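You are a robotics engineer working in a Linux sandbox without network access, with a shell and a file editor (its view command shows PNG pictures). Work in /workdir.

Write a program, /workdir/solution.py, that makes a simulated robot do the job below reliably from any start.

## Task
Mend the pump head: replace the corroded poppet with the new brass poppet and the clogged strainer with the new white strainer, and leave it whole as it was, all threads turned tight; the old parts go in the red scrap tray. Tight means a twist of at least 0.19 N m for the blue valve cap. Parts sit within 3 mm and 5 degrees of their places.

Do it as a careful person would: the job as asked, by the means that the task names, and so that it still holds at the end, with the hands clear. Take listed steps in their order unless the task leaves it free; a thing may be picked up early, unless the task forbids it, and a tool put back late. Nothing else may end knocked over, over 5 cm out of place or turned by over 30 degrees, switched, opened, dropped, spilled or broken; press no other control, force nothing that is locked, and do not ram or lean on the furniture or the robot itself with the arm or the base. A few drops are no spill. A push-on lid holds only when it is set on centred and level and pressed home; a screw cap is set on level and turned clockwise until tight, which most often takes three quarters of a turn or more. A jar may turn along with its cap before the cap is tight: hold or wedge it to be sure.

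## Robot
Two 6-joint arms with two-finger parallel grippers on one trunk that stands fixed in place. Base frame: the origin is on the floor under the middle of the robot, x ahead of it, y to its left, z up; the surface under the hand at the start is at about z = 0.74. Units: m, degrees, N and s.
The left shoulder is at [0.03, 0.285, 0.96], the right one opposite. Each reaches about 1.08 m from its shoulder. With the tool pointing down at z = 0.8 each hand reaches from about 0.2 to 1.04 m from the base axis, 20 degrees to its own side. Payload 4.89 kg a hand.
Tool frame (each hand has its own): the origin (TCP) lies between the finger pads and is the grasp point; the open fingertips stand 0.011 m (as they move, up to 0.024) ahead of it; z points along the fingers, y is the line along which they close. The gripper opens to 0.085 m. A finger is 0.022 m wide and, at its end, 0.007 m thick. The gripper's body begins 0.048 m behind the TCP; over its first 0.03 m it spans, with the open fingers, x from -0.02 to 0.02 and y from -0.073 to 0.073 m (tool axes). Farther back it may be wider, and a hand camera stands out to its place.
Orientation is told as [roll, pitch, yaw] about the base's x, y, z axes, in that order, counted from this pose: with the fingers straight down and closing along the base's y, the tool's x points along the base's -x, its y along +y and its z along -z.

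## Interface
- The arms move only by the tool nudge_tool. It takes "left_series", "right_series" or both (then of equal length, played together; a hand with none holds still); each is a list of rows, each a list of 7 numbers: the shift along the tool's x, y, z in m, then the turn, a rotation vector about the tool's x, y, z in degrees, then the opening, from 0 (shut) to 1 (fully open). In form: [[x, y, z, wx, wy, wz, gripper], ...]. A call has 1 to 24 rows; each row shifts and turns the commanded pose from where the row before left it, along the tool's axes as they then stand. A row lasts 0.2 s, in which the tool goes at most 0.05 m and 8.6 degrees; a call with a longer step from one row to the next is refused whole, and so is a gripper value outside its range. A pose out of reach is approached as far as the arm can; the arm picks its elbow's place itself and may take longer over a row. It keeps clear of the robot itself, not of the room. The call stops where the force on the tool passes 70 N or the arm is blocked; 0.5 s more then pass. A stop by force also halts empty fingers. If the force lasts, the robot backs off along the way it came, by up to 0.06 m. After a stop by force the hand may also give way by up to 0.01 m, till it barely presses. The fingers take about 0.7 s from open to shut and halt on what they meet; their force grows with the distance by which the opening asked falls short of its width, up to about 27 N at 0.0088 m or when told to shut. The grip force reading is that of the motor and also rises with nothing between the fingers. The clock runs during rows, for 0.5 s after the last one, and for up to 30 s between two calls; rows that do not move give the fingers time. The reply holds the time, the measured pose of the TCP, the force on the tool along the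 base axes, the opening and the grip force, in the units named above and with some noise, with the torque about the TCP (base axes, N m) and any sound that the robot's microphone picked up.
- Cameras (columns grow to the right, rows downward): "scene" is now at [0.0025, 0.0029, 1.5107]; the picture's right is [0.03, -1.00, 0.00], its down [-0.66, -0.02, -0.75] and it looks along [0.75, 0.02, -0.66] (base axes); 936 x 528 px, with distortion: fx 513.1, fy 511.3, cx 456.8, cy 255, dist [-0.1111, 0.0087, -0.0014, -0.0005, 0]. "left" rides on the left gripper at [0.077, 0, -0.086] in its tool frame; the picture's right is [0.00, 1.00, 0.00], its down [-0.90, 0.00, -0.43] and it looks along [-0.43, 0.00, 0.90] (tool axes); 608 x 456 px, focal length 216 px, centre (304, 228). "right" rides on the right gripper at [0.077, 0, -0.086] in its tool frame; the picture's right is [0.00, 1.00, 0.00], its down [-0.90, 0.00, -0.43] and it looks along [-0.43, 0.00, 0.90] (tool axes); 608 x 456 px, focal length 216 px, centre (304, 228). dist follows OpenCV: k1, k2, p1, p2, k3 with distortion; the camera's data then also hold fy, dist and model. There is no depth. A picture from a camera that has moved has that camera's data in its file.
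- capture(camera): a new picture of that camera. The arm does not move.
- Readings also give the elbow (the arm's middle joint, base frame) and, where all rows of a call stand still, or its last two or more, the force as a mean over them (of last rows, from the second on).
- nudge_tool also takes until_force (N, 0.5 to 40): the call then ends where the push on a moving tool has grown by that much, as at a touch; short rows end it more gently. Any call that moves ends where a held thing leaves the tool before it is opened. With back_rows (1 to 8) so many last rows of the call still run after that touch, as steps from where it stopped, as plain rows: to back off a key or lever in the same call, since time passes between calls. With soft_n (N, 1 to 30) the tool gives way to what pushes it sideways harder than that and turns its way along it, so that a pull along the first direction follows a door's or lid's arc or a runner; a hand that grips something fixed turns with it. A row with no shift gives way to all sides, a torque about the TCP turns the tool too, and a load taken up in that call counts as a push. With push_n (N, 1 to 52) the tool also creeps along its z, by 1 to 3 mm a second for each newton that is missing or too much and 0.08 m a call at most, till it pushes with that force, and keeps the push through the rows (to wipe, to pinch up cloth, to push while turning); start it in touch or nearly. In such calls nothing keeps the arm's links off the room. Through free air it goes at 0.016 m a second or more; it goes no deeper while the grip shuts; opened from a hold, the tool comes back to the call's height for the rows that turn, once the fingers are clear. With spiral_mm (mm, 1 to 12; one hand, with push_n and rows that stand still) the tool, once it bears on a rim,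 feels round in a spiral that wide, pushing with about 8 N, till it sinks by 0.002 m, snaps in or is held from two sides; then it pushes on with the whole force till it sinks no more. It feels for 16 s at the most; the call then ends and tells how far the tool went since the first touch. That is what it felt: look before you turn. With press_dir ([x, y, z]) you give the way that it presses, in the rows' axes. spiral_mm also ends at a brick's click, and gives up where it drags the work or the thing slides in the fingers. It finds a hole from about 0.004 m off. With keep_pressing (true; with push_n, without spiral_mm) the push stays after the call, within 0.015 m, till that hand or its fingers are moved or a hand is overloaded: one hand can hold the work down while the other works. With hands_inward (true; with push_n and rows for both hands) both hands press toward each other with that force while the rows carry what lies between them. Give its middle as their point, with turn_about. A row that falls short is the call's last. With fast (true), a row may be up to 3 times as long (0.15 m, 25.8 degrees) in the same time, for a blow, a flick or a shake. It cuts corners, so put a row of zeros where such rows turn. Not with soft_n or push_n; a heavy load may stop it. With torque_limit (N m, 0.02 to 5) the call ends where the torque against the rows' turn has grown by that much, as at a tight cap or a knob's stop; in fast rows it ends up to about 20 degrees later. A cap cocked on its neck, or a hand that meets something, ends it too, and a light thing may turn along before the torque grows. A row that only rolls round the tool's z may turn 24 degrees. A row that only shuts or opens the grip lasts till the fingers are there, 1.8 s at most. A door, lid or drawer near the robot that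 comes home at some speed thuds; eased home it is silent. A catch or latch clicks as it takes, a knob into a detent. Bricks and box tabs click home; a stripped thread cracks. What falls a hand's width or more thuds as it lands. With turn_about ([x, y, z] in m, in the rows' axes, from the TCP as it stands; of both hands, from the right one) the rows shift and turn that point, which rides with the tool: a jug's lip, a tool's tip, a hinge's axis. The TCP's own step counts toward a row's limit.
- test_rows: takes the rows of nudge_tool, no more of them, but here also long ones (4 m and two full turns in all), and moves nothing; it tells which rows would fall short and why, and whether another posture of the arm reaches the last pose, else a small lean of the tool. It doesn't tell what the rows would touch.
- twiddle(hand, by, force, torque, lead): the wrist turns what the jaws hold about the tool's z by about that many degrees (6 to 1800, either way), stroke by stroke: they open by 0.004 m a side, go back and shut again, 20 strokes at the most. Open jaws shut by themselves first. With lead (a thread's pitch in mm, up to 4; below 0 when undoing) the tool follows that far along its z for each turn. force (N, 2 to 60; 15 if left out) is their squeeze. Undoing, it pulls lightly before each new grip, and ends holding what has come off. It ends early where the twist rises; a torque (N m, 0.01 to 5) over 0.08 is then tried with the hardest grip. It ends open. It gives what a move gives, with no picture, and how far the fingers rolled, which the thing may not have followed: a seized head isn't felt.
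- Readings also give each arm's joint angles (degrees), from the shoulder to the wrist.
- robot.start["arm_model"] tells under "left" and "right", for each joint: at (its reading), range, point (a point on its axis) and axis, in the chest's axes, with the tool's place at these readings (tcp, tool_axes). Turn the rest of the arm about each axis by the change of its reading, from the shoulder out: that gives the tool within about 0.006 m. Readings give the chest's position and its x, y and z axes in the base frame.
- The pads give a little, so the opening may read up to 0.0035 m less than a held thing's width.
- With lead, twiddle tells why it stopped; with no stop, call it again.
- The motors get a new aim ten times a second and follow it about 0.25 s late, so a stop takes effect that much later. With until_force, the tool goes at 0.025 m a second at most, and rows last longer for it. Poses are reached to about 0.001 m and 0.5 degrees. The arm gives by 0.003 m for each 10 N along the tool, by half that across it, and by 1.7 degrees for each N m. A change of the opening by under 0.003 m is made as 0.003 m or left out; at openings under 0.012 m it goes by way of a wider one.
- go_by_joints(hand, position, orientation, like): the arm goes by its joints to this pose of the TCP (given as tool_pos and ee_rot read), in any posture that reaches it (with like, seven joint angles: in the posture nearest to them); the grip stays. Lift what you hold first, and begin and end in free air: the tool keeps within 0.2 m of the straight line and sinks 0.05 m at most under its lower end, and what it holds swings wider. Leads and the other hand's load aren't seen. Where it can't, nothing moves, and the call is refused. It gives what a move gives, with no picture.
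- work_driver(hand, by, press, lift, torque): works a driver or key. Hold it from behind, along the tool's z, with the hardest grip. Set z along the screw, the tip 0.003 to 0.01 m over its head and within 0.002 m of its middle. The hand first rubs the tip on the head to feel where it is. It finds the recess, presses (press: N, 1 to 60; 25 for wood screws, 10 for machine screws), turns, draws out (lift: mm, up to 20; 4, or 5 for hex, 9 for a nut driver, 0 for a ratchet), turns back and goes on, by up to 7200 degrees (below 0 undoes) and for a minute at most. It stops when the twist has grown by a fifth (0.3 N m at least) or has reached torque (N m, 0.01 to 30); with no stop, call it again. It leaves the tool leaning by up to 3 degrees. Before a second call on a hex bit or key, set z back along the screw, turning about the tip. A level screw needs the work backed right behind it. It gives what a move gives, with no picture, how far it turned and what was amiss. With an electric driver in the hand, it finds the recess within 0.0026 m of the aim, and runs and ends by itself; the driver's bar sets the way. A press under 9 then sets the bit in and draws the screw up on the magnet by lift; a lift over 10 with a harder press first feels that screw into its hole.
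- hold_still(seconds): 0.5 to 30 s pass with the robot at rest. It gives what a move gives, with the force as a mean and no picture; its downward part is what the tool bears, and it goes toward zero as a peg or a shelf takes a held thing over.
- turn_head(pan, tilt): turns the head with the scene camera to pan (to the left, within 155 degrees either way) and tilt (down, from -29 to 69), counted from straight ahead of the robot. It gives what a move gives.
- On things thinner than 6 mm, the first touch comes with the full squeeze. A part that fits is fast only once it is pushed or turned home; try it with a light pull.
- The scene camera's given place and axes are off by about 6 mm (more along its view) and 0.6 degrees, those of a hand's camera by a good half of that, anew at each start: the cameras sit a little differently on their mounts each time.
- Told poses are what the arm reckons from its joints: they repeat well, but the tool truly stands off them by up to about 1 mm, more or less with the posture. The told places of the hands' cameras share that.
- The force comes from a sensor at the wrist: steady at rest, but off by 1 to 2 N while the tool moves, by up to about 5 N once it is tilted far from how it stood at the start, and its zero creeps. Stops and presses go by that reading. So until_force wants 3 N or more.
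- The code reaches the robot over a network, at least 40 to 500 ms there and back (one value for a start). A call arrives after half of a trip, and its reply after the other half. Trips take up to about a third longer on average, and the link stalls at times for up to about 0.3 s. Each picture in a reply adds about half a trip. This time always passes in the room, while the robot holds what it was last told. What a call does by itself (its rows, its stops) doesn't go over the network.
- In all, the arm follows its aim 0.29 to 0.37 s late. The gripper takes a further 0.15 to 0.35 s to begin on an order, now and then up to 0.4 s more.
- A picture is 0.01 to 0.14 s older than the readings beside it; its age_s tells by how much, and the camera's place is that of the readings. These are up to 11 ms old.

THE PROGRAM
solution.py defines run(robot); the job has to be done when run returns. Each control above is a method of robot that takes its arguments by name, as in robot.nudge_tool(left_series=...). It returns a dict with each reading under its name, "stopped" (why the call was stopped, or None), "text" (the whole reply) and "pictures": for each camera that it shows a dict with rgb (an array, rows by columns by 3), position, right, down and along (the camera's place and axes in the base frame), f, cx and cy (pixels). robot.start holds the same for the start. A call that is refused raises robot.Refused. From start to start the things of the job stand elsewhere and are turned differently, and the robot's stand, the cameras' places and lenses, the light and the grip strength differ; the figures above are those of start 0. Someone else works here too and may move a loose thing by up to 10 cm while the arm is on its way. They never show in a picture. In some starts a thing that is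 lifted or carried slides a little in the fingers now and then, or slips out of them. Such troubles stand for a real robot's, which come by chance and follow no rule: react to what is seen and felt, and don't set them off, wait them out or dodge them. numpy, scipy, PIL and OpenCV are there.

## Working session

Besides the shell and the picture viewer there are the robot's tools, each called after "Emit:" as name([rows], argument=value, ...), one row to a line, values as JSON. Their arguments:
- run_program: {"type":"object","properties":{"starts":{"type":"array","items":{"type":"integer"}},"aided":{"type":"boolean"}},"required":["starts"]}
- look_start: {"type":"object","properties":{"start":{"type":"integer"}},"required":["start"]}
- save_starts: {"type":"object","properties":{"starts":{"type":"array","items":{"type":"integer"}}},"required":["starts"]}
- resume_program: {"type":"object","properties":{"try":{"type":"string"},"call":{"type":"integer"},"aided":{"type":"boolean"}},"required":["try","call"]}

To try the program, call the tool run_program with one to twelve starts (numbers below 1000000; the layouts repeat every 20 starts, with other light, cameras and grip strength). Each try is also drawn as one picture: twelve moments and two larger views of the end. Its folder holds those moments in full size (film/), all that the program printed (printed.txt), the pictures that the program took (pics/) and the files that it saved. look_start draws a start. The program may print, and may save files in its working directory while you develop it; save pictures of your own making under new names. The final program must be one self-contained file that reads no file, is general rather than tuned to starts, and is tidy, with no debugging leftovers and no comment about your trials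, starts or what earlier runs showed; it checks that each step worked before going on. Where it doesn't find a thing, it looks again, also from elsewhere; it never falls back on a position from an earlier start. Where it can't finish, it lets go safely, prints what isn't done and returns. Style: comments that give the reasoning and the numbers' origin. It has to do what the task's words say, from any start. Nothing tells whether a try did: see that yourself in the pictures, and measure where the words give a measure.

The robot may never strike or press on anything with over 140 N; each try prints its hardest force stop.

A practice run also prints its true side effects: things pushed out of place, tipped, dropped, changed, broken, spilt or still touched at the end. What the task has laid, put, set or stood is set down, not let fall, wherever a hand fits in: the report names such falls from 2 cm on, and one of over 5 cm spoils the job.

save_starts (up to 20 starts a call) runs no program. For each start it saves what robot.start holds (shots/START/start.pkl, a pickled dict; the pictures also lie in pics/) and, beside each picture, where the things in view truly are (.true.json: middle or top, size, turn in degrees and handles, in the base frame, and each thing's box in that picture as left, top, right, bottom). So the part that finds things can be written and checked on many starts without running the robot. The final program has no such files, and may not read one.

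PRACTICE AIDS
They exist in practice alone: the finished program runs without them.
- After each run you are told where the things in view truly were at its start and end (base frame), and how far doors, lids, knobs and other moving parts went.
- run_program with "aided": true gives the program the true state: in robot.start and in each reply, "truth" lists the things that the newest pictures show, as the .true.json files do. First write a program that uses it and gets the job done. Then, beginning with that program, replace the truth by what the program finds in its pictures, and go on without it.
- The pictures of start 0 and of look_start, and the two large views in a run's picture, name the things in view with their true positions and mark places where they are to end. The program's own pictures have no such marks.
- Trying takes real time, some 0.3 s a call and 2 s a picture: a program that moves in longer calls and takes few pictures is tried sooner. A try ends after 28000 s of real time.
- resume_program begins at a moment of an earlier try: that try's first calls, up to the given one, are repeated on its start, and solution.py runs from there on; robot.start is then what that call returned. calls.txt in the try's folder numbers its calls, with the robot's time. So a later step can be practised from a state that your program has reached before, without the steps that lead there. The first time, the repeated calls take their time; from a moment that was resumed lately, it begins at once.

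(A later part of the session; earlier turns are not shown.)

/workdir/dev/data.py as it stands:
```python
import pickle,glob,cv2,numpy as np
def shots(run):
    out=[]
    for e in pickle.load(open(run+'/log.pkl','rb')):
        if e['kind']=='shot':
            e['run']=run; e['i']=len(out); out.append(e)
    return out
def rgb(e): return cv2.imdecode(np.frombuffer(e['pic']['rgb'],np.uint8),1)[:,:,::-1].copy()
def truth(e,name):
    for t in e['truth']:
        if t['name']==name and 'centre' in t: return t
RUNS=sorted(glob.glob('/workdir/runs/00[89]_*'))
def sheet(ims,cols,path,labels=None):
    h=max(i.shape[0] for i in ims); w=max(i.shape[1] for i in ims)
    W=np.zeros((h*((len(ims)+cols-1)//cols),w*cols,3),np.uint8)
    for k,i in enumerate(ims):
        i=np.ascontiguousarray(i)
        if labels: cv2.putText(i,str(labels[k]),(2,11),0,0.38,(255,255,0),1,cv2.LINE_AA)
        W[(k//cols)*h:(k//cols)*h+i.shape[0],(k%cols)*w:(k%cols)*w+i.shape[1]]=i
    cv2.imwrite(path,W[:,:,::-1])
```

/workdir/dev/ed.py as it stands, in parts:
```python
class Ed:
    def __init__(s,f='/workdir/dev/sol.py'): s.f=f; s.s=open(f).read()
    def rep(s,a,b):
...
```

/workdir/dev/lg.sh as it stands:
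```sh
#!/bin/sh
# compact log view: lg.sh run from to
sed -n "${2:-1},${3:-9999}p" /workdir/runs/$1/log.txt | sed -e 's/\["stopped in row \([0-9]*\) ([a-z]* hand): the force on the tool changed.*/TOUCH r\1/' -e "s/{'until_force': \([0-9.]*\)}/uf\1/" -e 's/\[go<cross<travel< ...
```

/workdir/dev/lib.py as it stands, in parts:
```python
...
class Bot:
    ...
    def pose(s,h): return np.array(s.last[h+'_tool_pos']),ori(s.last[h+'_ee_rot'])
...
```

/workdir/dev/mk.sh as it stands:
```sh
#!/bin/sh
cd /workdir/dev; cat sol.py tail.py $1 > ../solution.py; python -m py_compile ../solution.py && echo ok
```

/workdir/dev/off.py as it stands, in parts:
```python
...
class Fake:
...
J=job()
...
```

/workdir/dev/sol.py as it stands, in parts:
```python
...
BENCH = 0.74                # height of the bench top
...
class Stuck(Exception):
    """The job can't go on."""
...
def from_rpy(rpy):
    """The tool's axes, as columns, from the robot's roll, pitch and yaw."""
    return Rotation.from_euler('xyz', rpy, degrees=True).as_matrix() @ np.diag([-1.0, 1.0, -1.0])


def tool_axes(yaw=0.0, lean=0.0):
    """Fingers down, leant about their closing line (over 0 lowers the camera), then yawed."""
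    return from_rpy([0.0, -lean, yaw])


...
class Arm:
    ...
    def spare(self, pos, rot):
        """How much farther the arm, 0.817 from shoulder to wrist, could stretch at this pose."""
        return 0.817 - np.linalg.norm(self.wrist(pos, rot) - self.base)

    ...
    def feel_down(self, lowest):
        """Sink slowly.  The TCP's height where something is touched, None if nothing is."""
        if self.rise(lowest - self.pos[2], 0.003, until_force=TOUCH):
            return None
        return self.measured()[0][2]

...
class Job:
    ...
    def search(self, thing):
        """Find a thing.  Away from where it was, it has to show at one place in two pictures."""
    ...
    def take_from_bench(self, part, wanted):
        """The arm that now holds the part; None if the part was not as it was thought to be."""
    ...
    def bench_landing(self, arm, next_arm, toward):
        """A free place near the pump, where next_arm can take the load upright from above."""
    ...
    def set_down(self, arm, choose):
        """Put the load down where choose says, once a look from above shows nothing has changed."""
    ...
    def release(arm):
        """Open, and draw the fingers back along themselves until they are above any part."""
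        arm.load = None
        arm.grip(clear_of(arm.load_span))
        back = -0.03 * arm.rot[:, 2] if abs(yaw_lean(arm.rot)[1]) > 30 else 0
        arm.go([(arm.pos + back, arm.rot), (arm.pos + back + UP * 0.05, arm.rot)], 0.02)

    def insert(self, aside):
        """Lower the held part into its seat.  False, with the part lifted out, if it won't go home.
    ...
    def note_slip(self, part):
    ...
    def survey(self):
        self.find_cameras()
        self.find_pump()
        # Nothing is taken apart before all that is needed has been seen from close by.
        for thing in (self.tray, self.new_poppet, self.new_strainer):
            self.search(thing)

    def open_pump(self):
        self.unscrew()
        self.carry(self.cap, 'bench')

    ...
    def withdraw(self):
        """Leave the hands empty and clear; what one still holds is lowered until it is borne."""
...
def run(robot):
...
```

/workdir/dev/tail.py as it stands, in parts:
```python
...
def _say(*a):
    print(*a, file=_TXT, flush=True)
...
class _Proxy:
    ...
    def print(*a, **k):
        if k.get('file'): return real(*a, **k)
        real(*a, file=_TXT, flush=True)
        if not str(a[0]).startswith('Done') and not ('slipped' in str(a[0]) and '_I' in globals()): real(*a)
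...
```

Emit:
run_program(starts=[40,41,42,43,44,45,46,47,48,49,50,51], aided=true)

```text
start 40: the program ran to its end; ended at 564 s after 255 calls; force stops 0; side effects: none; picture: runs/018_start40/film.png
truly, at the start (base frame, m): brass poppet middle [0.742, 0.006, 0.76], turned -29.0 degrees; white strainer middle [0.864, 0.215, 0.763], turned -144.0 degrees; blue valve cap middle [0.84, 0.0, 0.881], turned -90.0 degrees; red scrap tray top [0.87, -0.27, 0.744], turned -90.0 degrees
truly, at the end (base frame, m): white strainer middle [0.841, 0.0, 0.875], turned -145.0 degrees; blue valve cap middle [0.84, 0.0, 0.881], turned -6.0 degrees; corroded poppet middle [0.873, -0.315, 0.764], turned -180.0 degrees; clogged strainer middle [0.869, -0.256, 0.767], turned -90.0 degrees; red scrap tray top [0.87, -0.27, 0.744], turned -90.0 degrees
calls 255 cpu 20

start 41: the program ran to its end; ended at 624 s after 279 calls; force stops 0; side effects: none; picture: runs/018_start41/film.png
truly, at the start (base frame, m): brass poppet middle [0.873, 0.259, 0.76], turned 50.0 degrees; white strainer middle [0.766, 0.254, 0.763], turned -147.0 degrees; blue valve cap middle [0.84, 0.1, 0.881], turned -90.0 degrees; red scrap tray top [0.87, -0.17, 0.744], turned -90.0 degrees
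truly, at the end (base frame, m): blue valve cap middle [0.84, 0.1, 0.881], turned -5.0 degrees; corroded poppet middle [0.87, -0.214, 0.764], turned -180.0 degrees; clogged strainer middle [0.871, -0.155, 0.767], turned -90.0 degrees; red scrap tray top [0.87, -0.17, 0.744], turned -90.0 degrees
calls 279 cpu 24

start 42: the program ran to its end; ended at 682 s after 278 calls; force stops 0; side effects: none; picture: runs/018_start42/film.png
truly, at the start (base frame, m): brass poppet middle [0.732, 0.16, 0.76], turned 56.0 degrees; white strainer middle [0.781, 0.103, 0.763], turned 72.0 degrees; blue valve cap middle [0.89, 0.15, 0.881], turned -90.0 degrees; red scrap tray top [0.92, -0.12, 0.744], turned -90.0 degrees
truly, at the end (base frame, m): blue valve cap middle [0.89, 0.15, 0.881], turned -34.0 degrees; corroded poppet middle [0.905, -0.075, 0.764], turned 137.0 degrees; clogged strainer middle [0.919, -0.135, 0.767], turned -90.0 degrees; red scrap tray top [0.92, -0.12, 0.744], turned -90.0 degrees
calls 278 cpu 33

start 43: the program ran to its end; ended at 642 s after 275 calls; force stops 0; side effects: none; picture: runs/018_start43/film.png
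truly, at the start (base frame, m): brass poppet middle [0.733, 0.068, 0.76], turned -102.0 degrees; white strainer middle [0.799, 0.37, 0.763], turned 96.0 degrees; blue valve cap middle [0.84, 0.05, 0.881], turned -90.0 degrees; red scrap tray top [0.87, -0.22, 0.744], turned -90.0 degrees
truly, at the end (base frame, m): blue valve cap middle [0.84, 0.05, 0.881], turned -6.0 degrees; corroded poppet middle [0.869, -0.176, 0.764], turned -173.0 degrees; clogged strainer middle [0.87, -0.235, 0.767], turned -90.0 degrees; red scrap tray top [0.87, -0.22, 0.744], turned -90.0 degrees
calls 275 cpu 24

start 44: the program ran to its end; ended at 645 s after 283 calls; force stops 0; side effects: none; picture: runs/018_start44/film.png
truly, at the start (base frame, m): brass poppet middle [0.849, 0.082, 0.76], turned -12.0 degrees; white strainer middle [0.928, 0.082, 0.763], turned -63.0 degrees; blue valve cap middle [0.84, -0.05, 0.881], turned -90.0 degrees; red scrap tray top [0.87, -0.32, 0.744], turned -90.0 degrees
truly, at the end (base frame, m): white strainer middle [0.84, -0.05, 0.875], turned -63.0 degrees; blue valve cap middle [0.84, -0.05, 0.881], turned -6.0 degrees; corroded poppet middle [0.871, -0.277, 0.764], turned 0.0 degrees; clogged strainer middle [0.869, -0.337, 0.767], turned -90.0 degrees; red scrap tray top [0.87, -0.32, 0.744], turned -90.0 degrees
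calls 283 cpu 24

start 45: the program ran to its end; ended at 648 s after 304 calls; force stops 0; side effects: none; picture: runs/018_start45/film.png
truly, at the start (base frame, m): brass poppet middle [0.858, 0.23, 0.76], turned -49.0 degrees; white strainer middle [0.734, 0.099, 0.763], turned -177.0 degrees; blue valve cap middle [0.84, 0.05, 0.881], turned -90.0 degrees; red scrap tray top [0.87, -0.22, 0.744], turned -90.0 degrees
truly, at the end (base frame, m): white strainer middle [0.84, 0.05, 0.875], turned -147.0 degrees; blue valve cap middle [0.84, 0.05, 0.881], turned 26.0 degrees; corroded poppet middle [0.869, -0.176, 0.764], turned -6.0 degrees; clogged strainer middle [0.868, -0.235, 0.767], turned -90.0 degrees; red scrap tray top [0.87, -0.22, 0.744], turned -90.0 degrees
The brass poppet slipped out of the fingers.
calls 304 cpu 35

start 46: the program ran to its end; ended at 603 s after 268 calls; force stops 0; side effects: none; picture: runs/018_start46/film.png
truly, at the start (base frame, m): brass poppet middle [0.731, 0.139, 0.76], turned -141.0 degrees; white strainer middle [0.919, -0.102, 0.763], turned -41.0 degrees; blue valve cap middle [0.84, 0.0, 0.881], turned -90.0 degrees; red scrap tray top [0.87, -0.27, 0.744], turned -90.0 degrees
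truly, at the end (base frame, m): brass poppet middle [0.84, 0.0, 0.872], turned -138.0 degrees; blue valve cap middle [0.84, 0.0, 0.881], turned -7.0 degrees; corroded poppet middle [0.872, -0.301, 0.764], turned -171.0 degrees; clogged strainer middle [0.869, -0.255, 0.767], turned -90.0 degrees; red scrap tray top [0.87, -0.27, 0.744], turned -90.0 degrees
calls 268 cpu 23

start 47: the program ran to its end; ended at 587 s after 244 calls; force stops 0; side effects: none; picture: runs/018_start47/film.png
truly, at the start (base frame, m): brass poppet middle [0.665, -0.004, 0.76], turned 114.0 degrees; white strainer middle [0.73, 0.133, 0.763], turned 137.0 degrees; blue valve cap middle [0.84, 0.0, 0.881], turned -90.0 degrees; red scrap tray top [0.87, -0.27, 0.744], turned -90.0 degrees
truly, at the end (base frame, m): brass poppet middle [0.84, 0.0, 0.872], turned 114.0 degrees; white strainer middle [0.84, -0.001, 0.875], turned 137.0 degrees; blue valve cap middle [0.84, 0.0, 0.881], turned -4.0 degrees; corroded poppet middle [0.869, -0.302, 0.764], turned 0.0 degrees; clogged strainer middle [0.87, -0.255, 0.767], turned -89.0 degrees; red scrap tray top [0.87, -0.27, 0.744], turned -90.0 degrees
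calls 244 cpu 21

start 48: the program ran to its end; ended at 595 s after 276 calls; force stops 0; side effects: none; picture: runs/018_start48/film.png
truly, at the start (base frame, m): brass poppet middle [0.884, 0.236, 0.76], turned 8.0 degrees; white strainer middle [0.799, 0.201, 0.763], turned 32.0 degrees; blue valve cap middle [0.84, 0.0, 0.881], turned -90.0 degrees; red scrap tray top [0.87, -0.27, 0.744], turned -90.0 degrees
truly, at the end (base frame, m): white strainer middle [0.84, -0.001, 0.875], turned 47.0 degrees; blue valve cap middle [0.84, 0.0, 0.881], turned -7.0 degrees; corroded poppet middle [0.871, -0.316, 0.764], turned 0.0 degrees; clogged strainer middle [0.868, -0.256, 0.767], turned -90.0 degrees; red scrap tray top [0.87, -0.27, 0.744], turned -90.0 degrees
calls 276 cpu 22

start 49: the program ran to its end; ended at 535 s after 255 calls; force stops 0; side effects: none; picture: runs/018_start49/film.png
truly, at the start (base frame, m): brass poppet middle [0.744, 0.143, 0.76], turned 54.0 degrees; white strainer middle [0.967, 0.096, 0.763], turned -10.0 degrees; blue valve cap middle [0.84, -0.05, 0.881], turned -90.0 degrees; red scrap tray top [0.87, -0.32, 0.744], turned -90.0 degrees
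truly, at the end (base frame, m): brass poppet middle [0.84, -0.05, 0.872], turned 54.0 degrees; valve spring middle [0.84, -0.05, 0.878], turned -90.0 degrees; white strainer middle [0.839, -0.051, 0.875], turned -11.0 degrees; blue valve cap middle [0.84, -0.05, 0.881], turned -5.0 degrees; corroded poppet middle [0.869, -0.351, 0.764], turned -180.0 degrees; clogged strainer middle [0.868, -0.305, 0.767], turned -90.0 degrees; red scrap tray top [0.87, -0.32, 0.744], turned -90.0 degrees
calls 255 cpu 20

start 50: the program ran to its end; ended at 530 s after 262 calls; force stops 0; side effects: none; picture: runs/018_start50/film.png
truly, at the start (base frame, m): brass poppet middle [0.871, 0.24, 0.76], turned -48.0 degrees; white strainer middle [0.71, -0.084, 0.763], turned -89.0 degrees; blue valve cap middle [0.84, 0.0, 0.881], turned -90.0 degrees; red scrap tray top [0.87, -0.27, 0.744], turned -90.0 degrees
truly, at the end (base frame, m): brass poppet middle [0.84, 0.0, 0.872], turned -46.0 degrees; white strainer middle [0.841, -0.001, 0.875], turned -83.0 degrees; blue valve cap middle [0.84, 0.0, 0.881], turned -8.0 degrees; corroded poppet middle [0.869, -0.227, 0.764], turned 180.0 degrees; clogged strainer middle [0.87, -0.286, 0.767], turned -89.0 degrees; red scrap tray top [0.87, -0.27, 0.744], turned -90.0 degrees
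calls 262 cpu 23

start 51: the program ran to its end; ended at 557 s after 270 calls; force stops 0; side effects: none; picture: runs/018_start51/film.png
truly, at the start (base frame, m): brass poppet middle [0.81, 0.152, 0.76], turned -95.0 degrees; white strainer middle [0.742, 0.226, 0.763], turned 176.0 degrees; blue valve cap middle [0.84, 0.0, 0.881], turned -90.0 degrees; red scrap tray top [0.87, -0.27, 0.744], turned -90.0 degrees; red scrap tray middle [0.87, -0.27, 0.757], turned -90.0 degrees
truly, at the end (base frame, m): white strainer middle [0.84, -0.001, 0.875], turned -169.0 degrees; blue valve cap middle [0.84, 0.0, 0.881], turned -6.0 degrees; corroded poppet middle [0.869, -0.301, 0.764], turned 0.0 degrees; clogged strainer middle [0.869, -0.255, 0.767], turned -90.0 degrees; red scrap tray top [0.87, -0.27, 0.744], turned -90.0 degrees
calls 270 cpu 22
```

```bash
cd /workdir/dev; cat > sm.py <<'E'
# sm.py prefix : one line for each run
import sys,re,glob,subprocess
for d in sorted(glob.glob(f'/workdir/runs/{sys.argv[1]}_*'),key=lambda s:int(s.split('start')[-1])):
    r=d.split('/')[-1]
    s=subprocess.run(['python','st.py',r],capture_output=True,text=True,cwd='/workdir/dev').stdout
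    done=s.count('|'); s=re.sub(r'\s+',' ',s)
    s=re.sub(r'\d+G([lr])\([^)]* l(-?\d+)\)(\d+)',lambda m:f"{m[1]}{m[3]}"+(f"^{m[2]}" if abs(int(m[2]))>2 else ''),s)
    s=re.sub(r'D[lr]\([^)]* l(-?\d+)\)',lambda m:'_'+(m[1] if abs(int(m[1]))>2 else ''),s)
    s=re.sub(r'([ISf])0\.(\d)(\d\d)(\d)',r'\1\3.\4',s); s=re.sub(r'\|\w+','|',s); s=re.sub(r'<<calls.*?>>','',s).replace(' _','_').replace('v v v | ','').replace(' | ','|')
    print('OK ' if done==10 else 'BAD',s)
E
python sm.py 018
```

```text
OK  018_start40 f28.5 f34.3 r57_|r40_|r18_|r12_|r12 I91.7 f15.2|r18 I92.6 f17.2|l39_ r39 I92.8 f22.2|r57 I97.9 f34.5 T0.34 f28.6| 
OK  018_start41 f28.7 f34.9 l57_|l40_ r40_|l18_|l12_ r12_|l12 I92.1 f15.7|l19 I92.8 f17.6|l39 I91.7 f22.7|l57 I98.9 f34.8 T0.33 f28.9| 
OK  018_start42 f29.1 f35.1 l57_|l40_ r40_|l19_|l12_ r0 r36 v r12_|l12 I96.0 S92.0 f15.9|l19 I93.3 f17.7|l40 I91.9 f22.8|l58 I98.1 f35.0 T0.33 f29.0| 
OK  018_start43 f28.8 f34.8 l57_|l40_ r40_|l18_|l12_ r12_|l12 I95.7 S91.9 f15.8|l18 I93.1 f17.6|l40 I91.5 f22.5|l57 I97.9 f34.8 T0.35 f28.7| 
OK  018_start44 f28.9 f34.7 r57_|r40_|r18_|r12_|l12_ r12 I92.1 f15.6|r19 I92.6 f17.6|l40^8_8 r40 I91.8 f22.6|r57 I98.3 f34.8 T0.33 f28.6| 
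OK  018_start45 f29.5 f35.7 l57_|l40_ r40_|l19_|l12_ r12_|l12 <<The brass poppet slipped>> v l12^26_-74 v l12 I97.5 S92.1 f16.5|l19 I92.6 f18.5|l39 I91.4 f23.2|l58 I98.3 f35.7 T0.34 f29.5| 
OK  018_start46 f29.1 f34.9 r57_|r40_|r18_|r12_|r12 I96.4 S92.4 f15.9|r18 I92.8 f17.9|r40^8_8 r39 I92.1 f22.6|r57 I97.9 f35.1 T0.34 f29.0| 
OK  018_start47 f28.9 f34.7 r57_|r40_|r18_|r12_|r12 I96.2 S92.6 f15.7|r18 I93.8 f17.9|r40 I92.1 f22.7|r57 I98.1 f34.9 T0.36 f29.0| 
OK  018_start48 f28.9 f35.1 r57_|r40_|r18_|r12_|l12_ r12 I91.9 f15.7|r19 I93.2 f18.1|l39_ r40 I91.9 f22.9|r57 I97.7 f34.9 T0.35 f29.2| 
OK  018_start49 f29.3 f35.1 r57_|r40_|r18_|r12_|r12 I91.6 f15.9|r18 I93.2 f18.0|l39^14_14 r39 I96.9 S91.9 f23.2|r57 I98.3 f35.1 T0.35 f29.2| 
OK  018_start50 f28.5 f34.4 r57_|r40_|r18_|r12_|l12_ r12 I95.2 S91.6 f15.3|r18 I93.0 f17.2|r40 I92.3 f22.4|r57 I98.2 f34.5 T0.35 f28.6| 
OK  018_start51 f29.6 f35.4 r57_|r40_|r18_|r12_|l12_ r12 I92.2 f16.2|r19 I93.1 f18.3|l40_ r39 I92.3 f23.2|r57 I97.7 f35.3 T0.36 f29.3| 
```

```bash
cd /workdir/dev; cat > b3.py <<'E'
# experiment: every part is laid down, and must then be taken by its ends
_grid=grid; _E=dict(on=False)
def grid(*axes):
    if _E['on'] and len(axes)==2 and list(axes[1])==[26,12,0,-12,-26]:
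        part=_E['on']; axes=([y for y in axes[0] if abs(np.cos(np.radians(y-part.pose[3])))<0.5],axes[1])
    return _grid(*axes)
def _experiment(robot):
    job=Job(robot); job.survey()
    def take(part):
        for _ in range(8):
            if part.place is None: job.search(part)
            arm=job.take_from_bench(part,job.main)
            if arm: return arm
        raise Stuck('no take')
    def upset(part):
        part.fell=True
        rot=tool_axes(0,20); arm=job.arms[0] if part.pose[1]<0.15 else job.arms[1]
        bg=job.best_grasp; job.best_grasp=lambda *a:(arm,rot)
        try: arm=take(part)
        finally: del job.best_grasp
        job.righting=lambda axis:(-70,0)
        try: job.set_down(arm,lambda: job.bench_landing(arm,job.main,job.well))
        finally: del job.righting
        job.search(part)
        _say('UPSET DONE',part.name,part.pose[3:])
        _E['on']=part
        try: arm=take(part)
        finally: _E['on']=False
        job.set_down(arm,lambda: job.bench_landing(arm,job.main,job.well))
    def tryit(f,*a):
        try: f(*a)
        except Slipped: job.note_slip(next(a for a in job.arms if a.load).load)
        except Stuck as s:
            print('STUCK',s)
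            for arm in job.arms:
                if arm.load: arm.feel_down(BENCH+0.02); job.release(arm)
    job.open_pump()
    tryit(job.carry,job.old_strainer,'tray'); tryit(job.carry,job.spring,'bench'); tryit(job.carry,job.old_poppet,'tray')
    tryit(upset,job.new_poppet); tryit(job.carry,job.new_poppet,'pump')
    tryit(upset,job.spring); tryit(job.carry,job.spring,'pump')
    tryit(upset,job.new_strainer); tryit(job.carry,job.new_strainer,'pump')
    tryit(upset,job.cap); tryit(job.close_pump); job.withdraw()
E
./mk.sh b3.py
```

```text
ok
```

Emit:
run_program(starts=[7,3,10], aided=true)

```text
start 7: the program ran to its end; ended at 1045 s after 421 calls; force stops 0; side effects: none; picture: runs/019_start7/film.png
truly, at the start (base frame, m): brass poppet middle [0.665, -0.004, 0.76], turned 114.0 degrees; white strainer middle [0.73, 0.133, 0.763], turned 137.0 degrees; blue valve cap middle [0.84, 0.0, 0.881], turned -90.0 degrees; red scrap tray top [0.87, -0.27, 0.744], turned -90.0 degrees; red scrap tray middle [0.87, -0.27, 0.757], turned -90.0 degrees
truly, at the end (base frame, m): brass poppet middle [0.84, 0.0, 0.872], turned -128.0 degrees; valve spring middle [0.84, 0.0, 0.878], turned -56.0 degrees; white strainer middle [0.839, 0.0, 0.875], turned -123.0 degrees; blue valve cap middle [0.84, 0.0, 0.881], turned 121.0 degrees; corroded poppet middle [0.87, -0.316, 0.764], turned -180.0 degrees; clogged strainer middle [0.869, -0.256, 0.767], turned -89.0 degrees; red scrap tray top [0.87, -0.27, 0.744], turned -90.0 degrees
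calls 421 cpu 96

start 3: the program ran to its end; ended at 887 s after 407 calls; force stops 0; side effects: none; picture: runs/019_start3/film.png
truly, at the start (base frame, m): brass poppet middle [0.733, 0.068, 0.76], turned -102.0 degrees; white strainer middle [0.799, 0.37, 0.763], turned 96.0 degrees; blue valve cap middle [0.84, 0.05, 0.881], turned -90.0 degrees; red scrap tray top [0.87, -0.22, 0.744], turned -90.0 degrees
truly, at the end (base frame, m): blue valve cap middle [0.84, 0.05, 0.887], turned 79.0 degrees; corroded poppet middle [0.87, -0.176, 0.764], turned -1.0 degrees; clogged strainer middle [0.868, -0.235, 0.767], turned -90.0 degrees; red scrap tray top [0.87, -0.22, 0.744], turned -90.0 degrees
The spring slipped out of the fingers.
STUCK the valve cap is jammed in the pump
calls 407 cpu 102

start 10: the program ran to its end; ended at 1000 s after 449 calls; force stops 0; side effects: none; picture: runs/019_start10/film.png
truly, at the start (base frame, m): brass poppet middle [0.871, 0.24, 0.76], turned -47.0 degrees; white strainer middle [0.71, -0.084, 0.763], turned -89.0 degrees; blue valve cap middle [0.84, 0.0, 0.881], turned -90.0 degrees; red scrap tray top [0.87, -0.27, 0.744], turned -90.0 degrees
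truly, at the end (base frame, m): brass poppet middle [0.84, 0.0, 0.872], turned 163.0 degrees; valve spring middle [0.84, 0.0, 0.878], turned -19.0 degrees; white strainer middle [0.84, -0.001, 0.875], turned 43.0 degrees; blue valve cap middle [0.84, 0.0, 0.881], turned -95.0 degrees; corroded poppet middle [0.869, -0.225, 0.764], turned -180.0 degrees; clogged strainer middle [0.866, -0.284, 0.767], turned -90.0 degrees; red scrap tray top [0.87, -0.27, 0.744], turned -90.0 degrees
calls 449 cpu 102
```

```bash
cd /workdir/dev; python sm.py 019
```

```text
BAD 019_start3 f29.0 v v v f35.0 l57_ l40_ r40_ l18_ l12_ r12_ r12^20_-70 v <<UPSET DONE brass poppet [295. 100.]>> r42_ r12^26_-74 v l12 I95.9 S92.1 f15.7 r18^20_-70 v <<UPSET DONE spring [278.3744 90. ]>> r36 r56 v r32 <<The spring slipped>> v r20^26_-64 v l19 I93.1 f17.8 l40^20_-70 v <<UPSET DONE white strainer [60.0778 90. ]>> r47_ r40^26_-64 v l40 I87.1 I87.1 f22.4 l58^20_-70 v <<UPSET DONE valve cap [59.7408 90. ]>> r48_ r57^26_-64 v l57 I16.8 <<STUCK the valve cap is jammed in the pump>>  
BAD 019_start7 f29.6 v v v f35.7 r57_ r40_ r18_ r12_ r12^20_-70 v <<UPSET DONE brass poppet [293.5667 100. ]>> r41_ r12^26_-74 v r12 I96.5 S92.3 f16.6 r19^20_-70 v <<UPSET DONE spring [299.28 90. ]>> r32_ r20^26_-64 v r19 I92.8 f18.5 r40^20_-70 v <<UPSET DONE white strainer [301.0554 90. ]>> v r47_ r39^26_-64 v r39 I91.8 f23.7 r57^20_-70 v <<UPSET DONE valve cap [22.6112 90. ]>> r48_ r58^26_-64 v ends:shut r58 I98.4 f35.8 T0.35 f29.6  
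BAD 019_start10 f28.6 v v v f34.9 r57_ r40_ r18_ r12_ l12^20_-70 !!136l(0.73,0.24,0.769 y29 l-70)as the arm can: row 2 (row 2: joint 3 at its end (1 is at the shoulder); short by 0.007 '] v <<UPSET DONE brass poppet [ 36.3133 100. ]>> r41_ r12^26_-74 v r12 I92.4 f15.6 l18^20_-70 v <<UPSET DONE spring [58.152 90. ]>> r32_ r20^26_-64 v r19 I91.2 f17.7 r40^20_-70 v <<UPSET DONE white strainer [299.352 90. ]>> r47_ r39^26_-64 v r40 I96.2 S92.1 f22.6 r57^20_-70 v <<UPSET DONE valve cap [212.28 90. ]>> r49_ r57^26_-64 v ends:open r58^14_-76 v r57^26_-64 v r57 I98.5 f34.9 T0.34 f28.9  
```

```bash
cd /workdir/dev; n=$(grep -n "UPSET DONE white" ../runs/019_start3/log.txt | cut -d: -f1); W=165 ./lg.sh 019_start3 $((n+38)) $((n+72)) | grep -v "settle"; echo; tail -42 ../runs/019_start3/log.txt | sed -e 's/\["stopped in row \([0-9]*\) ([a-z]* hand): the force on the tool changed.*/TOUCH r\1/' | cut -c1-190 | grep -v settle
```

```text
     find white strainer 1.33 [0.6909 0.0315 0.74   0.     0.    ] err [0.9 1.5] tilt 0 cpu 0.2
     find white strainer 1.32 [  0.6909   0.0314   0.74   -24.3002 180.    ] err [0.9 1.4] tilt 0 cpu 1.0
333 726.7 l x6 [0.691, 0.0307, 0.8411] [-0.6, 0.1, -30.2] F[-0.4, 0.1, 0.3] Tz 0.03 op 0.0645  [T<take_from_bench<carry] 
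334 0.0 SHOT#59 left [take_from_bench<carry<tryit]
     find white strainer 1.25 [0.6911 0.031  0.74   0.     0.    ] err [1.1 1. ] tilt 0 cpu 0.2
     find white strainer 1.24 [  0.6911   0.031    0.74   -18.3002 180.    ] err [1.1 1. ] tilt 0 cpu 0.8
335 729.0 l x2 [0.6913, 0.03, 0.8263] [-0.5, 0.1, -30.2] F[0.2, 0.3, 0.1] Tz 0.02 op 0.0645  [go<take_from_bench<carry<tryit] 
337 732.7 l x7 [0.6908, 0.0311, 0.7801] [-0.5, 0.1, -30.2] F[-0.5, 0.2, 0.1] Tz 0.04 op 0.0645 uf6 [go<take_from_bench<carry<tryit] 
338 734.6 l x1 [0.6908, 0.0312, 0.7802] [-0.5, 0.1, -30.2] F[-0.3, 0.3, 0.1] Tz 0.04 op 0.0395  [grip<close_on<take_from_bench<carry<tryit] 
339 736.5 l x6 [0.6909, 0.0314, 0.8402] [-0.5, 0.1, -30.2] F[-0.3, -0.5, -0.8] Tz 0.02 op 0.0393  [go<rise<take_from_bench<carry<tryit] 
340 739.4 l x11 [0.8406, 0.0513, 0.9575] [-0.3, 0.3, 0.1] F[-0.2, -0.1, -0.3] Tz 0.03 op 0.0393  [T<insert<carry] 
342 745.9 l x24 [0.8395, 0.0503, 0.8871] [-0.2, 0.3, 0.1] F[-0.4, 0.4, 2.1] Tz 0.05 op 0.0393 uf4.0 [go<rise<feel_down<insert<carry] 
343 747.0 l x2 [0.8394, 0.0503, 0.8871] [-0.3, 0.3, 0.0] F[-0.1, -0.1, 1.0] Tz 0.04 op 0.0393 uf4.0 [go<rise<feel_down<insert<carry] TOUCH r2
344 748.5 l x1 [0.8394, 0.0503, 0.8871] [-0.3, 0.3, 0.0] F[-0.5, 0.1, 0.2] Tz 0.04 op 0.0645  [grip<release<insert<carry<tryit] 
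345 750.1 l x5 [0.8393, 0.0503, 0.9368] [-0.3, 0.3, 0.0] F[-0.4, 0.0, -0.5] Tz 0.02 op 0.0645  [go<release<insert<carry<tryit] 
346 751.8 l x2 [0.8401, 0.0501, 0.9393] [0.2, -0.1, 0.1] F[-0.3, 0.3, -0.3] Tz 0.02 op 0.0  [T<feel_top<feel_pump] 
347 752.6 l x1 [0.8401, 0.0501, 0.9393] [0.2, -0.1, 0.1] F[-0.1, 0.3, -0.3] Tz 0.02 op 0.0  [grip<feel_top<feel_pump<seated<carry] 
348 755.0 l x10 [0.8402, 0.05, 0.9224] [0.2, -0.1, 0.1] F[-0.4, 0.1, 0.6] Tz 0.02 op 0.0 uf4.0 [go<rise<feel_down<feel_top<feel_pump] TOUCH r9
349 756.2 l x3 [0.8399, 0.0499, 0.9391] [0.2, -0.1, 0.1] F[-0.4, 0.2, -0.4] Tz 0.01 op 0.0  [go<rise<feel_top<feel_pump<seated] 
350 759.5 l x13 [0.8317, 0.2514, 0.8359] [0.0, -19.7, -0.2] F[-0.3, 0.7, -0.7] Tz 0.03 op 0.082  [T<take_from_bench<take] 
351 0.0 SHOT#60 left [take_from_bench<take<upset]
     find valve cap 1.10 [0.8362 0.2541 0.74   0.     0.    ] err [0.2 0.1] tilt 0 cpu 0.2
     find valve cap 0.81 [  0.841    0.2548   0.74   -24.3002 180.    ] err [5.  0.8] tilt 0 cpu 0.8
352 761.9 l x2 [0.8364, 0.2537, 0.821] [0.0, -19.7, -0.2] F[-0.3, 0.6, -1.0] Tz 0.04 op 0.082  [go<take_from_bench<take<upset<tryit] 
353 764.5 l x7 [0.8365, 0.2537, 0.776] [0.0, -19.7, -0.2] F[-0.1, 0.5, -0.5] Tz 0.04 op 0.082 uf6 [go<take_from_bench<take<upset<tryit] 
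354 766.6 l x1 [0.8365, 0.2538, 0.776] [0.0, -19.7, -0.2] F[-0.1, 0.7, -0.7] Tz 0.04 op 0.0575  [grip<close_on<take_from_bench<take<upset] 
355 768.4 l x6 [0.8363, 0.2539, 0.8357] [0.0, -19.7, -0.2] F[-0.8, 0.5, -2.1] Tz 0.02 op 0.0575  [go<rise<take_from_bench<take<upset] 
356 773.5 l x17 [0.6756, 0.0607, 0.829] [-0.1, 69.8, 60.1] F[-0.9, -2.3, -0.4] Tz 0.1 op 0.0575  [T<set_down<upset] 
357 0.0 SHOT#61 left [set_down<upset<tryit]
358 775.9 l x5 [0.6756, 0.0608, 0.797] [-0.2, 69.7, 60.0] F[-0.9, -2.7, 0.5] Tz 0.09 op 0.0575 uf4.0 [go<set_down<upset<tryit] 
359 778.8 l x15 [0.6755, 0.0605, 0.7686] [-0.1, 69.7, 60.1] F[-1.5, -2.7, 2.6] Tz 0.07 op 0.0573 uf4.0 [go<rise<feel_down<set_down<upset] TOUCH r12
360 780.3 l x1 [0.6755, 0.0605, 0.7686] [-0.1, 69.7, 60.1] F[-1.1, -2.9, 0.6] Tz 0.09 op 0.082  [grip<release<set_down<upset<tryit] 
361 782.1 l x6 [0.6896, 0.0851, 0.8285] [0.0, 69.7, 60.2] F[-1.0, -2.2, 0.7] Tz 0.1 op 0.082  [go<release<set_down<upset<tryit] 

376 818.5 r x5 [0.6899, 0.0513, 0.8231] [0.2, 0.0, 89.0] F[0.6, -0.5, -0.7] Tz -0.03 op 0.0732  [go<release<set_down<upset<tryit] 
377 0.0 SHOT#65 right [picture<look<set_down<upset<tryit]
     find valve cap 0.37 [0.7005 0.0471 0.74   0.     0.    ] err [-1.5 -2.9] tilt 90 cpu 0.2
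     find valve cap 0.78 [ 0.6952  0.0497  0.74   -1.016  90.    ] err [-6.8 -0.3] tilt 90 cpu 0.7
378 823.6 r x16 [0.6956, 0.0498, 0.8335] [0.5, -26.2, -1.2] F[0.1, -0.4, -1.5] Tz 0.01 op 0.0813  [go<cross<travel<take_from_bench<carry] 
379 0.0 SHOT#66 right [picture<look<take_from_bench<carry<close_pump]
     find valve cap 0.40 [0.7028 0.0542 0.74   0.     0.    ] err [0.8 4.2] tilt 90 cpu 0.2
     find valve cap 1.11 [ 0.6967  0.0504  0.74   -0.72   90.    ] err [-5.3  0.4] tilt 90 cpu 0.9
380 826.0 r x2 [0.6969, 0.0499, 0.8184] [0.5, -26.2, -1.1] F[0.1, -0.6, 0.1] Tz 0.04 op 0.0813  [go<take_from_bench<carry<close_pump<tryit] 
381 828.7 r x7 [0.6971, 0.05, 0.7733] [0.5, -26.1, -1.1] F[-0.2, 0.2, -0.7] Tz 0.04 op 0.0813 {'until_force': 6} [go<take_from_bench<carry<close_pump<tryit] 
382 830.7 r x1 [0.6971, 0.0501, 0.7735] [0.5, -26.2, -1.1] F[0.0, -0.4, -0.8] Tz 0.06 op 0.0568  [grip<close_on<take_from_bench<carry<close_pump] 
383 832.4 r x5 [0.6969, 0.05, 0.8338] [0.5, -26.1, -1.1] F[0.4, -0.2, -2.2] Tz 0.0 op 0.0568  [go<rise<take_from_bench<carry<close_pump] 
384 837.4 r x17 [0.6938, 0.0258, 0.8306] [0.8, 64.1, -58.9] F[0.2, -0.1, 0.6] Tz -0.03 op 0.0568  [go<cross<travel<set_down<carry] 
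385 0.0 SHOT#67 right [picture<look<set_down<carry<close_pump]
386 839.8 r x5 [0.6928, 0.026, 0.7983] [0.7, 64.0, -59.0] F[0.4, -1.0, 1.4] Tz -0.03 op 0.0568 {'until_force': 4.0} [go<set_down<carry<close_pump<tryit] 
387 842.8 r x15 [0.6932, 0.0262, 0.7695] [0.7, 64.0, -59.0] F[0.1, -0.8, 2.0] Tz -0.02 op 0.0568 {'until_force': 4.0} [go<rise<feel_down<set_down<carry] TOUCH r12
388 844.1 r x1 [0.6933, 0.0262, 0.7695] [0.7, 64.0, -59.0] F[0.0, -1.0, 1.2] Tz -0.07 op 0.082  [grip<release<set_down<carry<close_pump] 
389 845.9 r x6 [0.7069, 0.0033, 0.8328] [0.7, 64.0, -59.0] F[0.3, -1.3, 0.8] Tz -0.1 op 0.082  [go<release<set_down<carry<close_pump] 
390 850.8 r x21 [0.4984, -0.4189, 1.0005] [0.0, 0.0, -0.1] F[0.3, -0.1, -0.3] Tz -0.01 op 0.082  [go<cross<park<travel<view_over] 
391 855.3 l x19 [0.6907, 0.031, 0.9387] [0.2, 0.4, 30.0] F[-0.2, 0.5, -0.5] Tz 0.04 op 0.0853  [go<cross<travel<view_over<search] 
392 0.0 SHOT#68 left [picture<look<view_over<search<carry]
     find valve cap 1.03 [0.6921 0.0321 0.74   0.     0.    ] err [1.1 1.1] tilt 0 cpu 0.2
     find valve cap 1.04 [  0.6934   0.0331   0.74    -7.6842 180.    ] err [2.4 2.1] tilt 0 cpu 0.9
393 858.7 l x6 [0.6912, 0.0324, 0.8343] [0.2, 0.4, 29.9] F[-0.6, -0.2, -0.1] Tz 0.03 op 0.082  [go<cross<travel<take_from_bench<carry] 
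394 0.0 SHOT#69 left [picture<look<take_from_bench<carry<close_pump]
     find valve cap 1.03 [0.6906 0.0318 0.74   0.     0.    ] err [-0.4  0.8] tilt 0 cpu 0.2
     find valve cap 0.88 [  0.6926   0.0328   0.74   -24.3002 180.    ] err [1.6 1.8] tilt 0 cpu 0.8
395 861.1 l x2 [0.6906, 0.0321, 0.8199] [0.2, 0.4, 29.9] F[-0.4, -0.3, 0.2] Tz 0.04 op 0.082  [go<take_from_bench<carry<close_pump<tryit] 
397 864.8 l x7 [0.6896, 0.0321, 0.7758] [0.2, 0.4, 29.9] F[-0.7, 0.1, 0.2] Tz 0.04 op 0.082 {'until_force': 6} [go<take_from_bench<carry<close_pump<tryit] 
398 866.8 l x1 [0.6897, 0.0321, 0.776] [0.1, 0.4, 29.9] F[-0.4, -0.3, 0.0] Tz 0.04 op 0.0568  [grip<close_on<take_from_bench<carry<close_pump] 
399 868.7 l x6 [0.6904, 0.0325, 0.836] [0.1, 0.4, 30.0] F[-0.4, -0.2, -1.4] Tz 0.02 op 0.0568  [go<rise<take_from_bench<carry<close_pump] 
400 871.5 l x11 [0.8402, 0.0501, 0.9579] [0.0, 0.5, -0.1] F[-0.7, -0.1, -0.8] Tz 0.05 op 0.0568  [go<cross<travel<insert<carry] 
402 876.5 l x24 [0.8394, 0.0503, 0.9168] [0.1, 0.5, -0.1] F[-1.0, 0.1, 0.3] Tz 0.03 op 0.0568 {'until_force': 4.0} [go<rise<feel_down<insert<carry] TOUCH r17
403 877.8 l x10 [0.8395, 0.0503, 0.9168] [0.1, 0.6, -0.1] F[-2.1, -0.3, -1.1] Tz 0.03 op 0.0568 {'until_force': 12} [go<rise<lift_out<insert<carry] TOUCH r3
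STUCK the valve cap is jammed in the pump
404 878.9 l x24 [0.8394, 0.0503, 0.9168] [0.1, 0.6, -0.1] F[0.3, -0.6, 0.1] Tz 0.03 op 0.0568 {'until_force': 4.0} [go<rise<feel_down<tryit] TOUCH r3
405 880.1 l x1 [0.8394, 0.0503, 0.9168] [0.1, 0.6, -0.1] F[-0.1, -0.4, 0.4] Tz 0.04 op 0.0825  [grip<release<tryit] 
406 881.8 l x5 [0.8385, 0.0501, 0.967] [0.1, 0.6, -0.1] F[-0.2, -0.5, -0.2] Tz 0.03 op 0.0825  [go<release<tryit] 
407 886.9 l x22 [0.5002, 0.4207, 0.9973] [-0.3, -0.3, -0.2] F[-0.3, -0.2, 0.1] Tz 0.04 op 0.0825  [go<cross<park<withdraw] 
calls 407 cpu 102
```

```bash
cd /workdir/dev; grep -n "^13[2-9] " ../runs/019_start10/log.txt | cut -c1-250; cat > /tmp/t.py <<'E'
import sys; sys.path.insert(0,'/workdir/dev')
from off import *
import glob
# compare the model's spare reach with the elbow's joint angle over all logged moves
X=[]
for r in glob.glob('/workdir/runs/01[79]_*'):
    for e in pickle.load(open(r+'/log.pkl','rb')):
        if e['kind']=='move':
            for a in J.arms:
                R=e['reply']; X.append((a.spare(np.array(R[a.name+'_tool_pos']),from_rpy(R[a.name+'_ee_rot'])),R[a.name+'_joint angles'][3],-R[a.name+'_ee_rot'][1]))
X=np.array(X); X=X[X[:,0]<0.03]
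for lo,hi in((-90,-40),(-40,5),(5,30)):
    Y=X[(X[:,2]>lo)&(X[:,2]<=hi)]; Y=Y[np.argsort(Y[:,0])]; print(lo,len(Y)); print(np.round(Y[np.linspace(0,len(Y)-1,9).astype(int)]*[1000,1,1],1).T)
print(Fake.start['arm_model']['left']['range'])
E
python /tmp/t.py
```

```text
153:132 0.0 SHOT#23 left [picture<look<set_down<upset<tryit]
155:133 288.1 l x5 [0.7081, 0.2311, 0.7783] [-0.6, 69.7, 29.2] F[0.2, -0.6, -1.2] Tz -0.02 op 0.0115 {'until_force': 4.0} [go<set_down<upset<tryit] 
156:134 290.4 l x15 [0.7083, 0.2308, 0.7603] [-0.4, 69.4, 29.3] F[0.7, -2.0, -3.4] Tz -0.2 op 0.0115 {'until_force': 4.0} [go<rise<feel_down<set_down<upset] ["stopped in row 8 (left hand): the force on the tool changed by as much as was asked; the co
157:135 291.7 l x1 [0.7074, 0.2309, 0.7605] [-0.5, 69.6, 29.2] F[-0.6, -1.6, -1.6] Tz -0.07 op 0.0365  [grip<release<set_down<upset<tryit] 
158:136 292.9 l x6 [0.7258, 0.2421, 0.7686] [-0.5, 69.5, 29.2] F[0.0, -1.3, -1.8] Tz -0.07 op 0.0365  [go<release<set_down<upset<tryit] ['left hand out of reach, approached as far as the arm can: row 2 (row 2: joint 3 at its end (1 is at the shoulder
159:137 295.9 l x11 [0.6915, 0.2215, 0.9408] [-0.1, 0.4, 30.0] F[-1.0, 1.0, -0.8] Tz -0.02 op 0.0851  [go<cross<travel<view_over<search] 
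160:138 0.0 SHOT#24 left [picture<look<view_over<search<upset]
164:139 303.2 l x13 [0.5002, 0.4201, 1.0002] [-0.3, -0.1, 0.0] F[-0.4, 0.3, -0.8] Tz 0.0 op 0.0851  [go<cross<park<travel<take_from_bench] 
-90 10
[[  0.4   1.5  16.9  17.3  17.4  17.7  19.2  19.4  19.9]
 [  4.9   6.6  23.5  23.8  23.9  24.1  25.2  25.1  25.2]
 [-69.5 -75.8 -69.8 -69.7 -69.4 -69.6 -75.8 -75.9 -75.8]]
-40 619
[[-0.2  8.4 11.4 16.6 20.2 21.1 22.  23.3 30. ]
 [ 1.4 16.4 19.4 23.4 25.5 26.1 26.4 27.5 31.2]
 [ 0.3  0.2  0.2 -0.   0.3 -0.   0.1 -0.2  1.5]]
5 12
[[ 5.2  5.3  5.6  8.9  9.1 19.4 25.9 26.9 27. ]
 [12.9 12.9 13.3 17.1 17.1 25.2 29.2 29.5 29.6]
 [13.8 13.8 13.8 13.8 13.8 26.5 26.6 26.6 26.6]]
[[-170.0, 170.0], [-95.0, 112.0], [0.0, 0.0], [2.0, 164.0], [-66.0, 273.0], [-170.0, 170.0], [-175.0, 175.0]]
```

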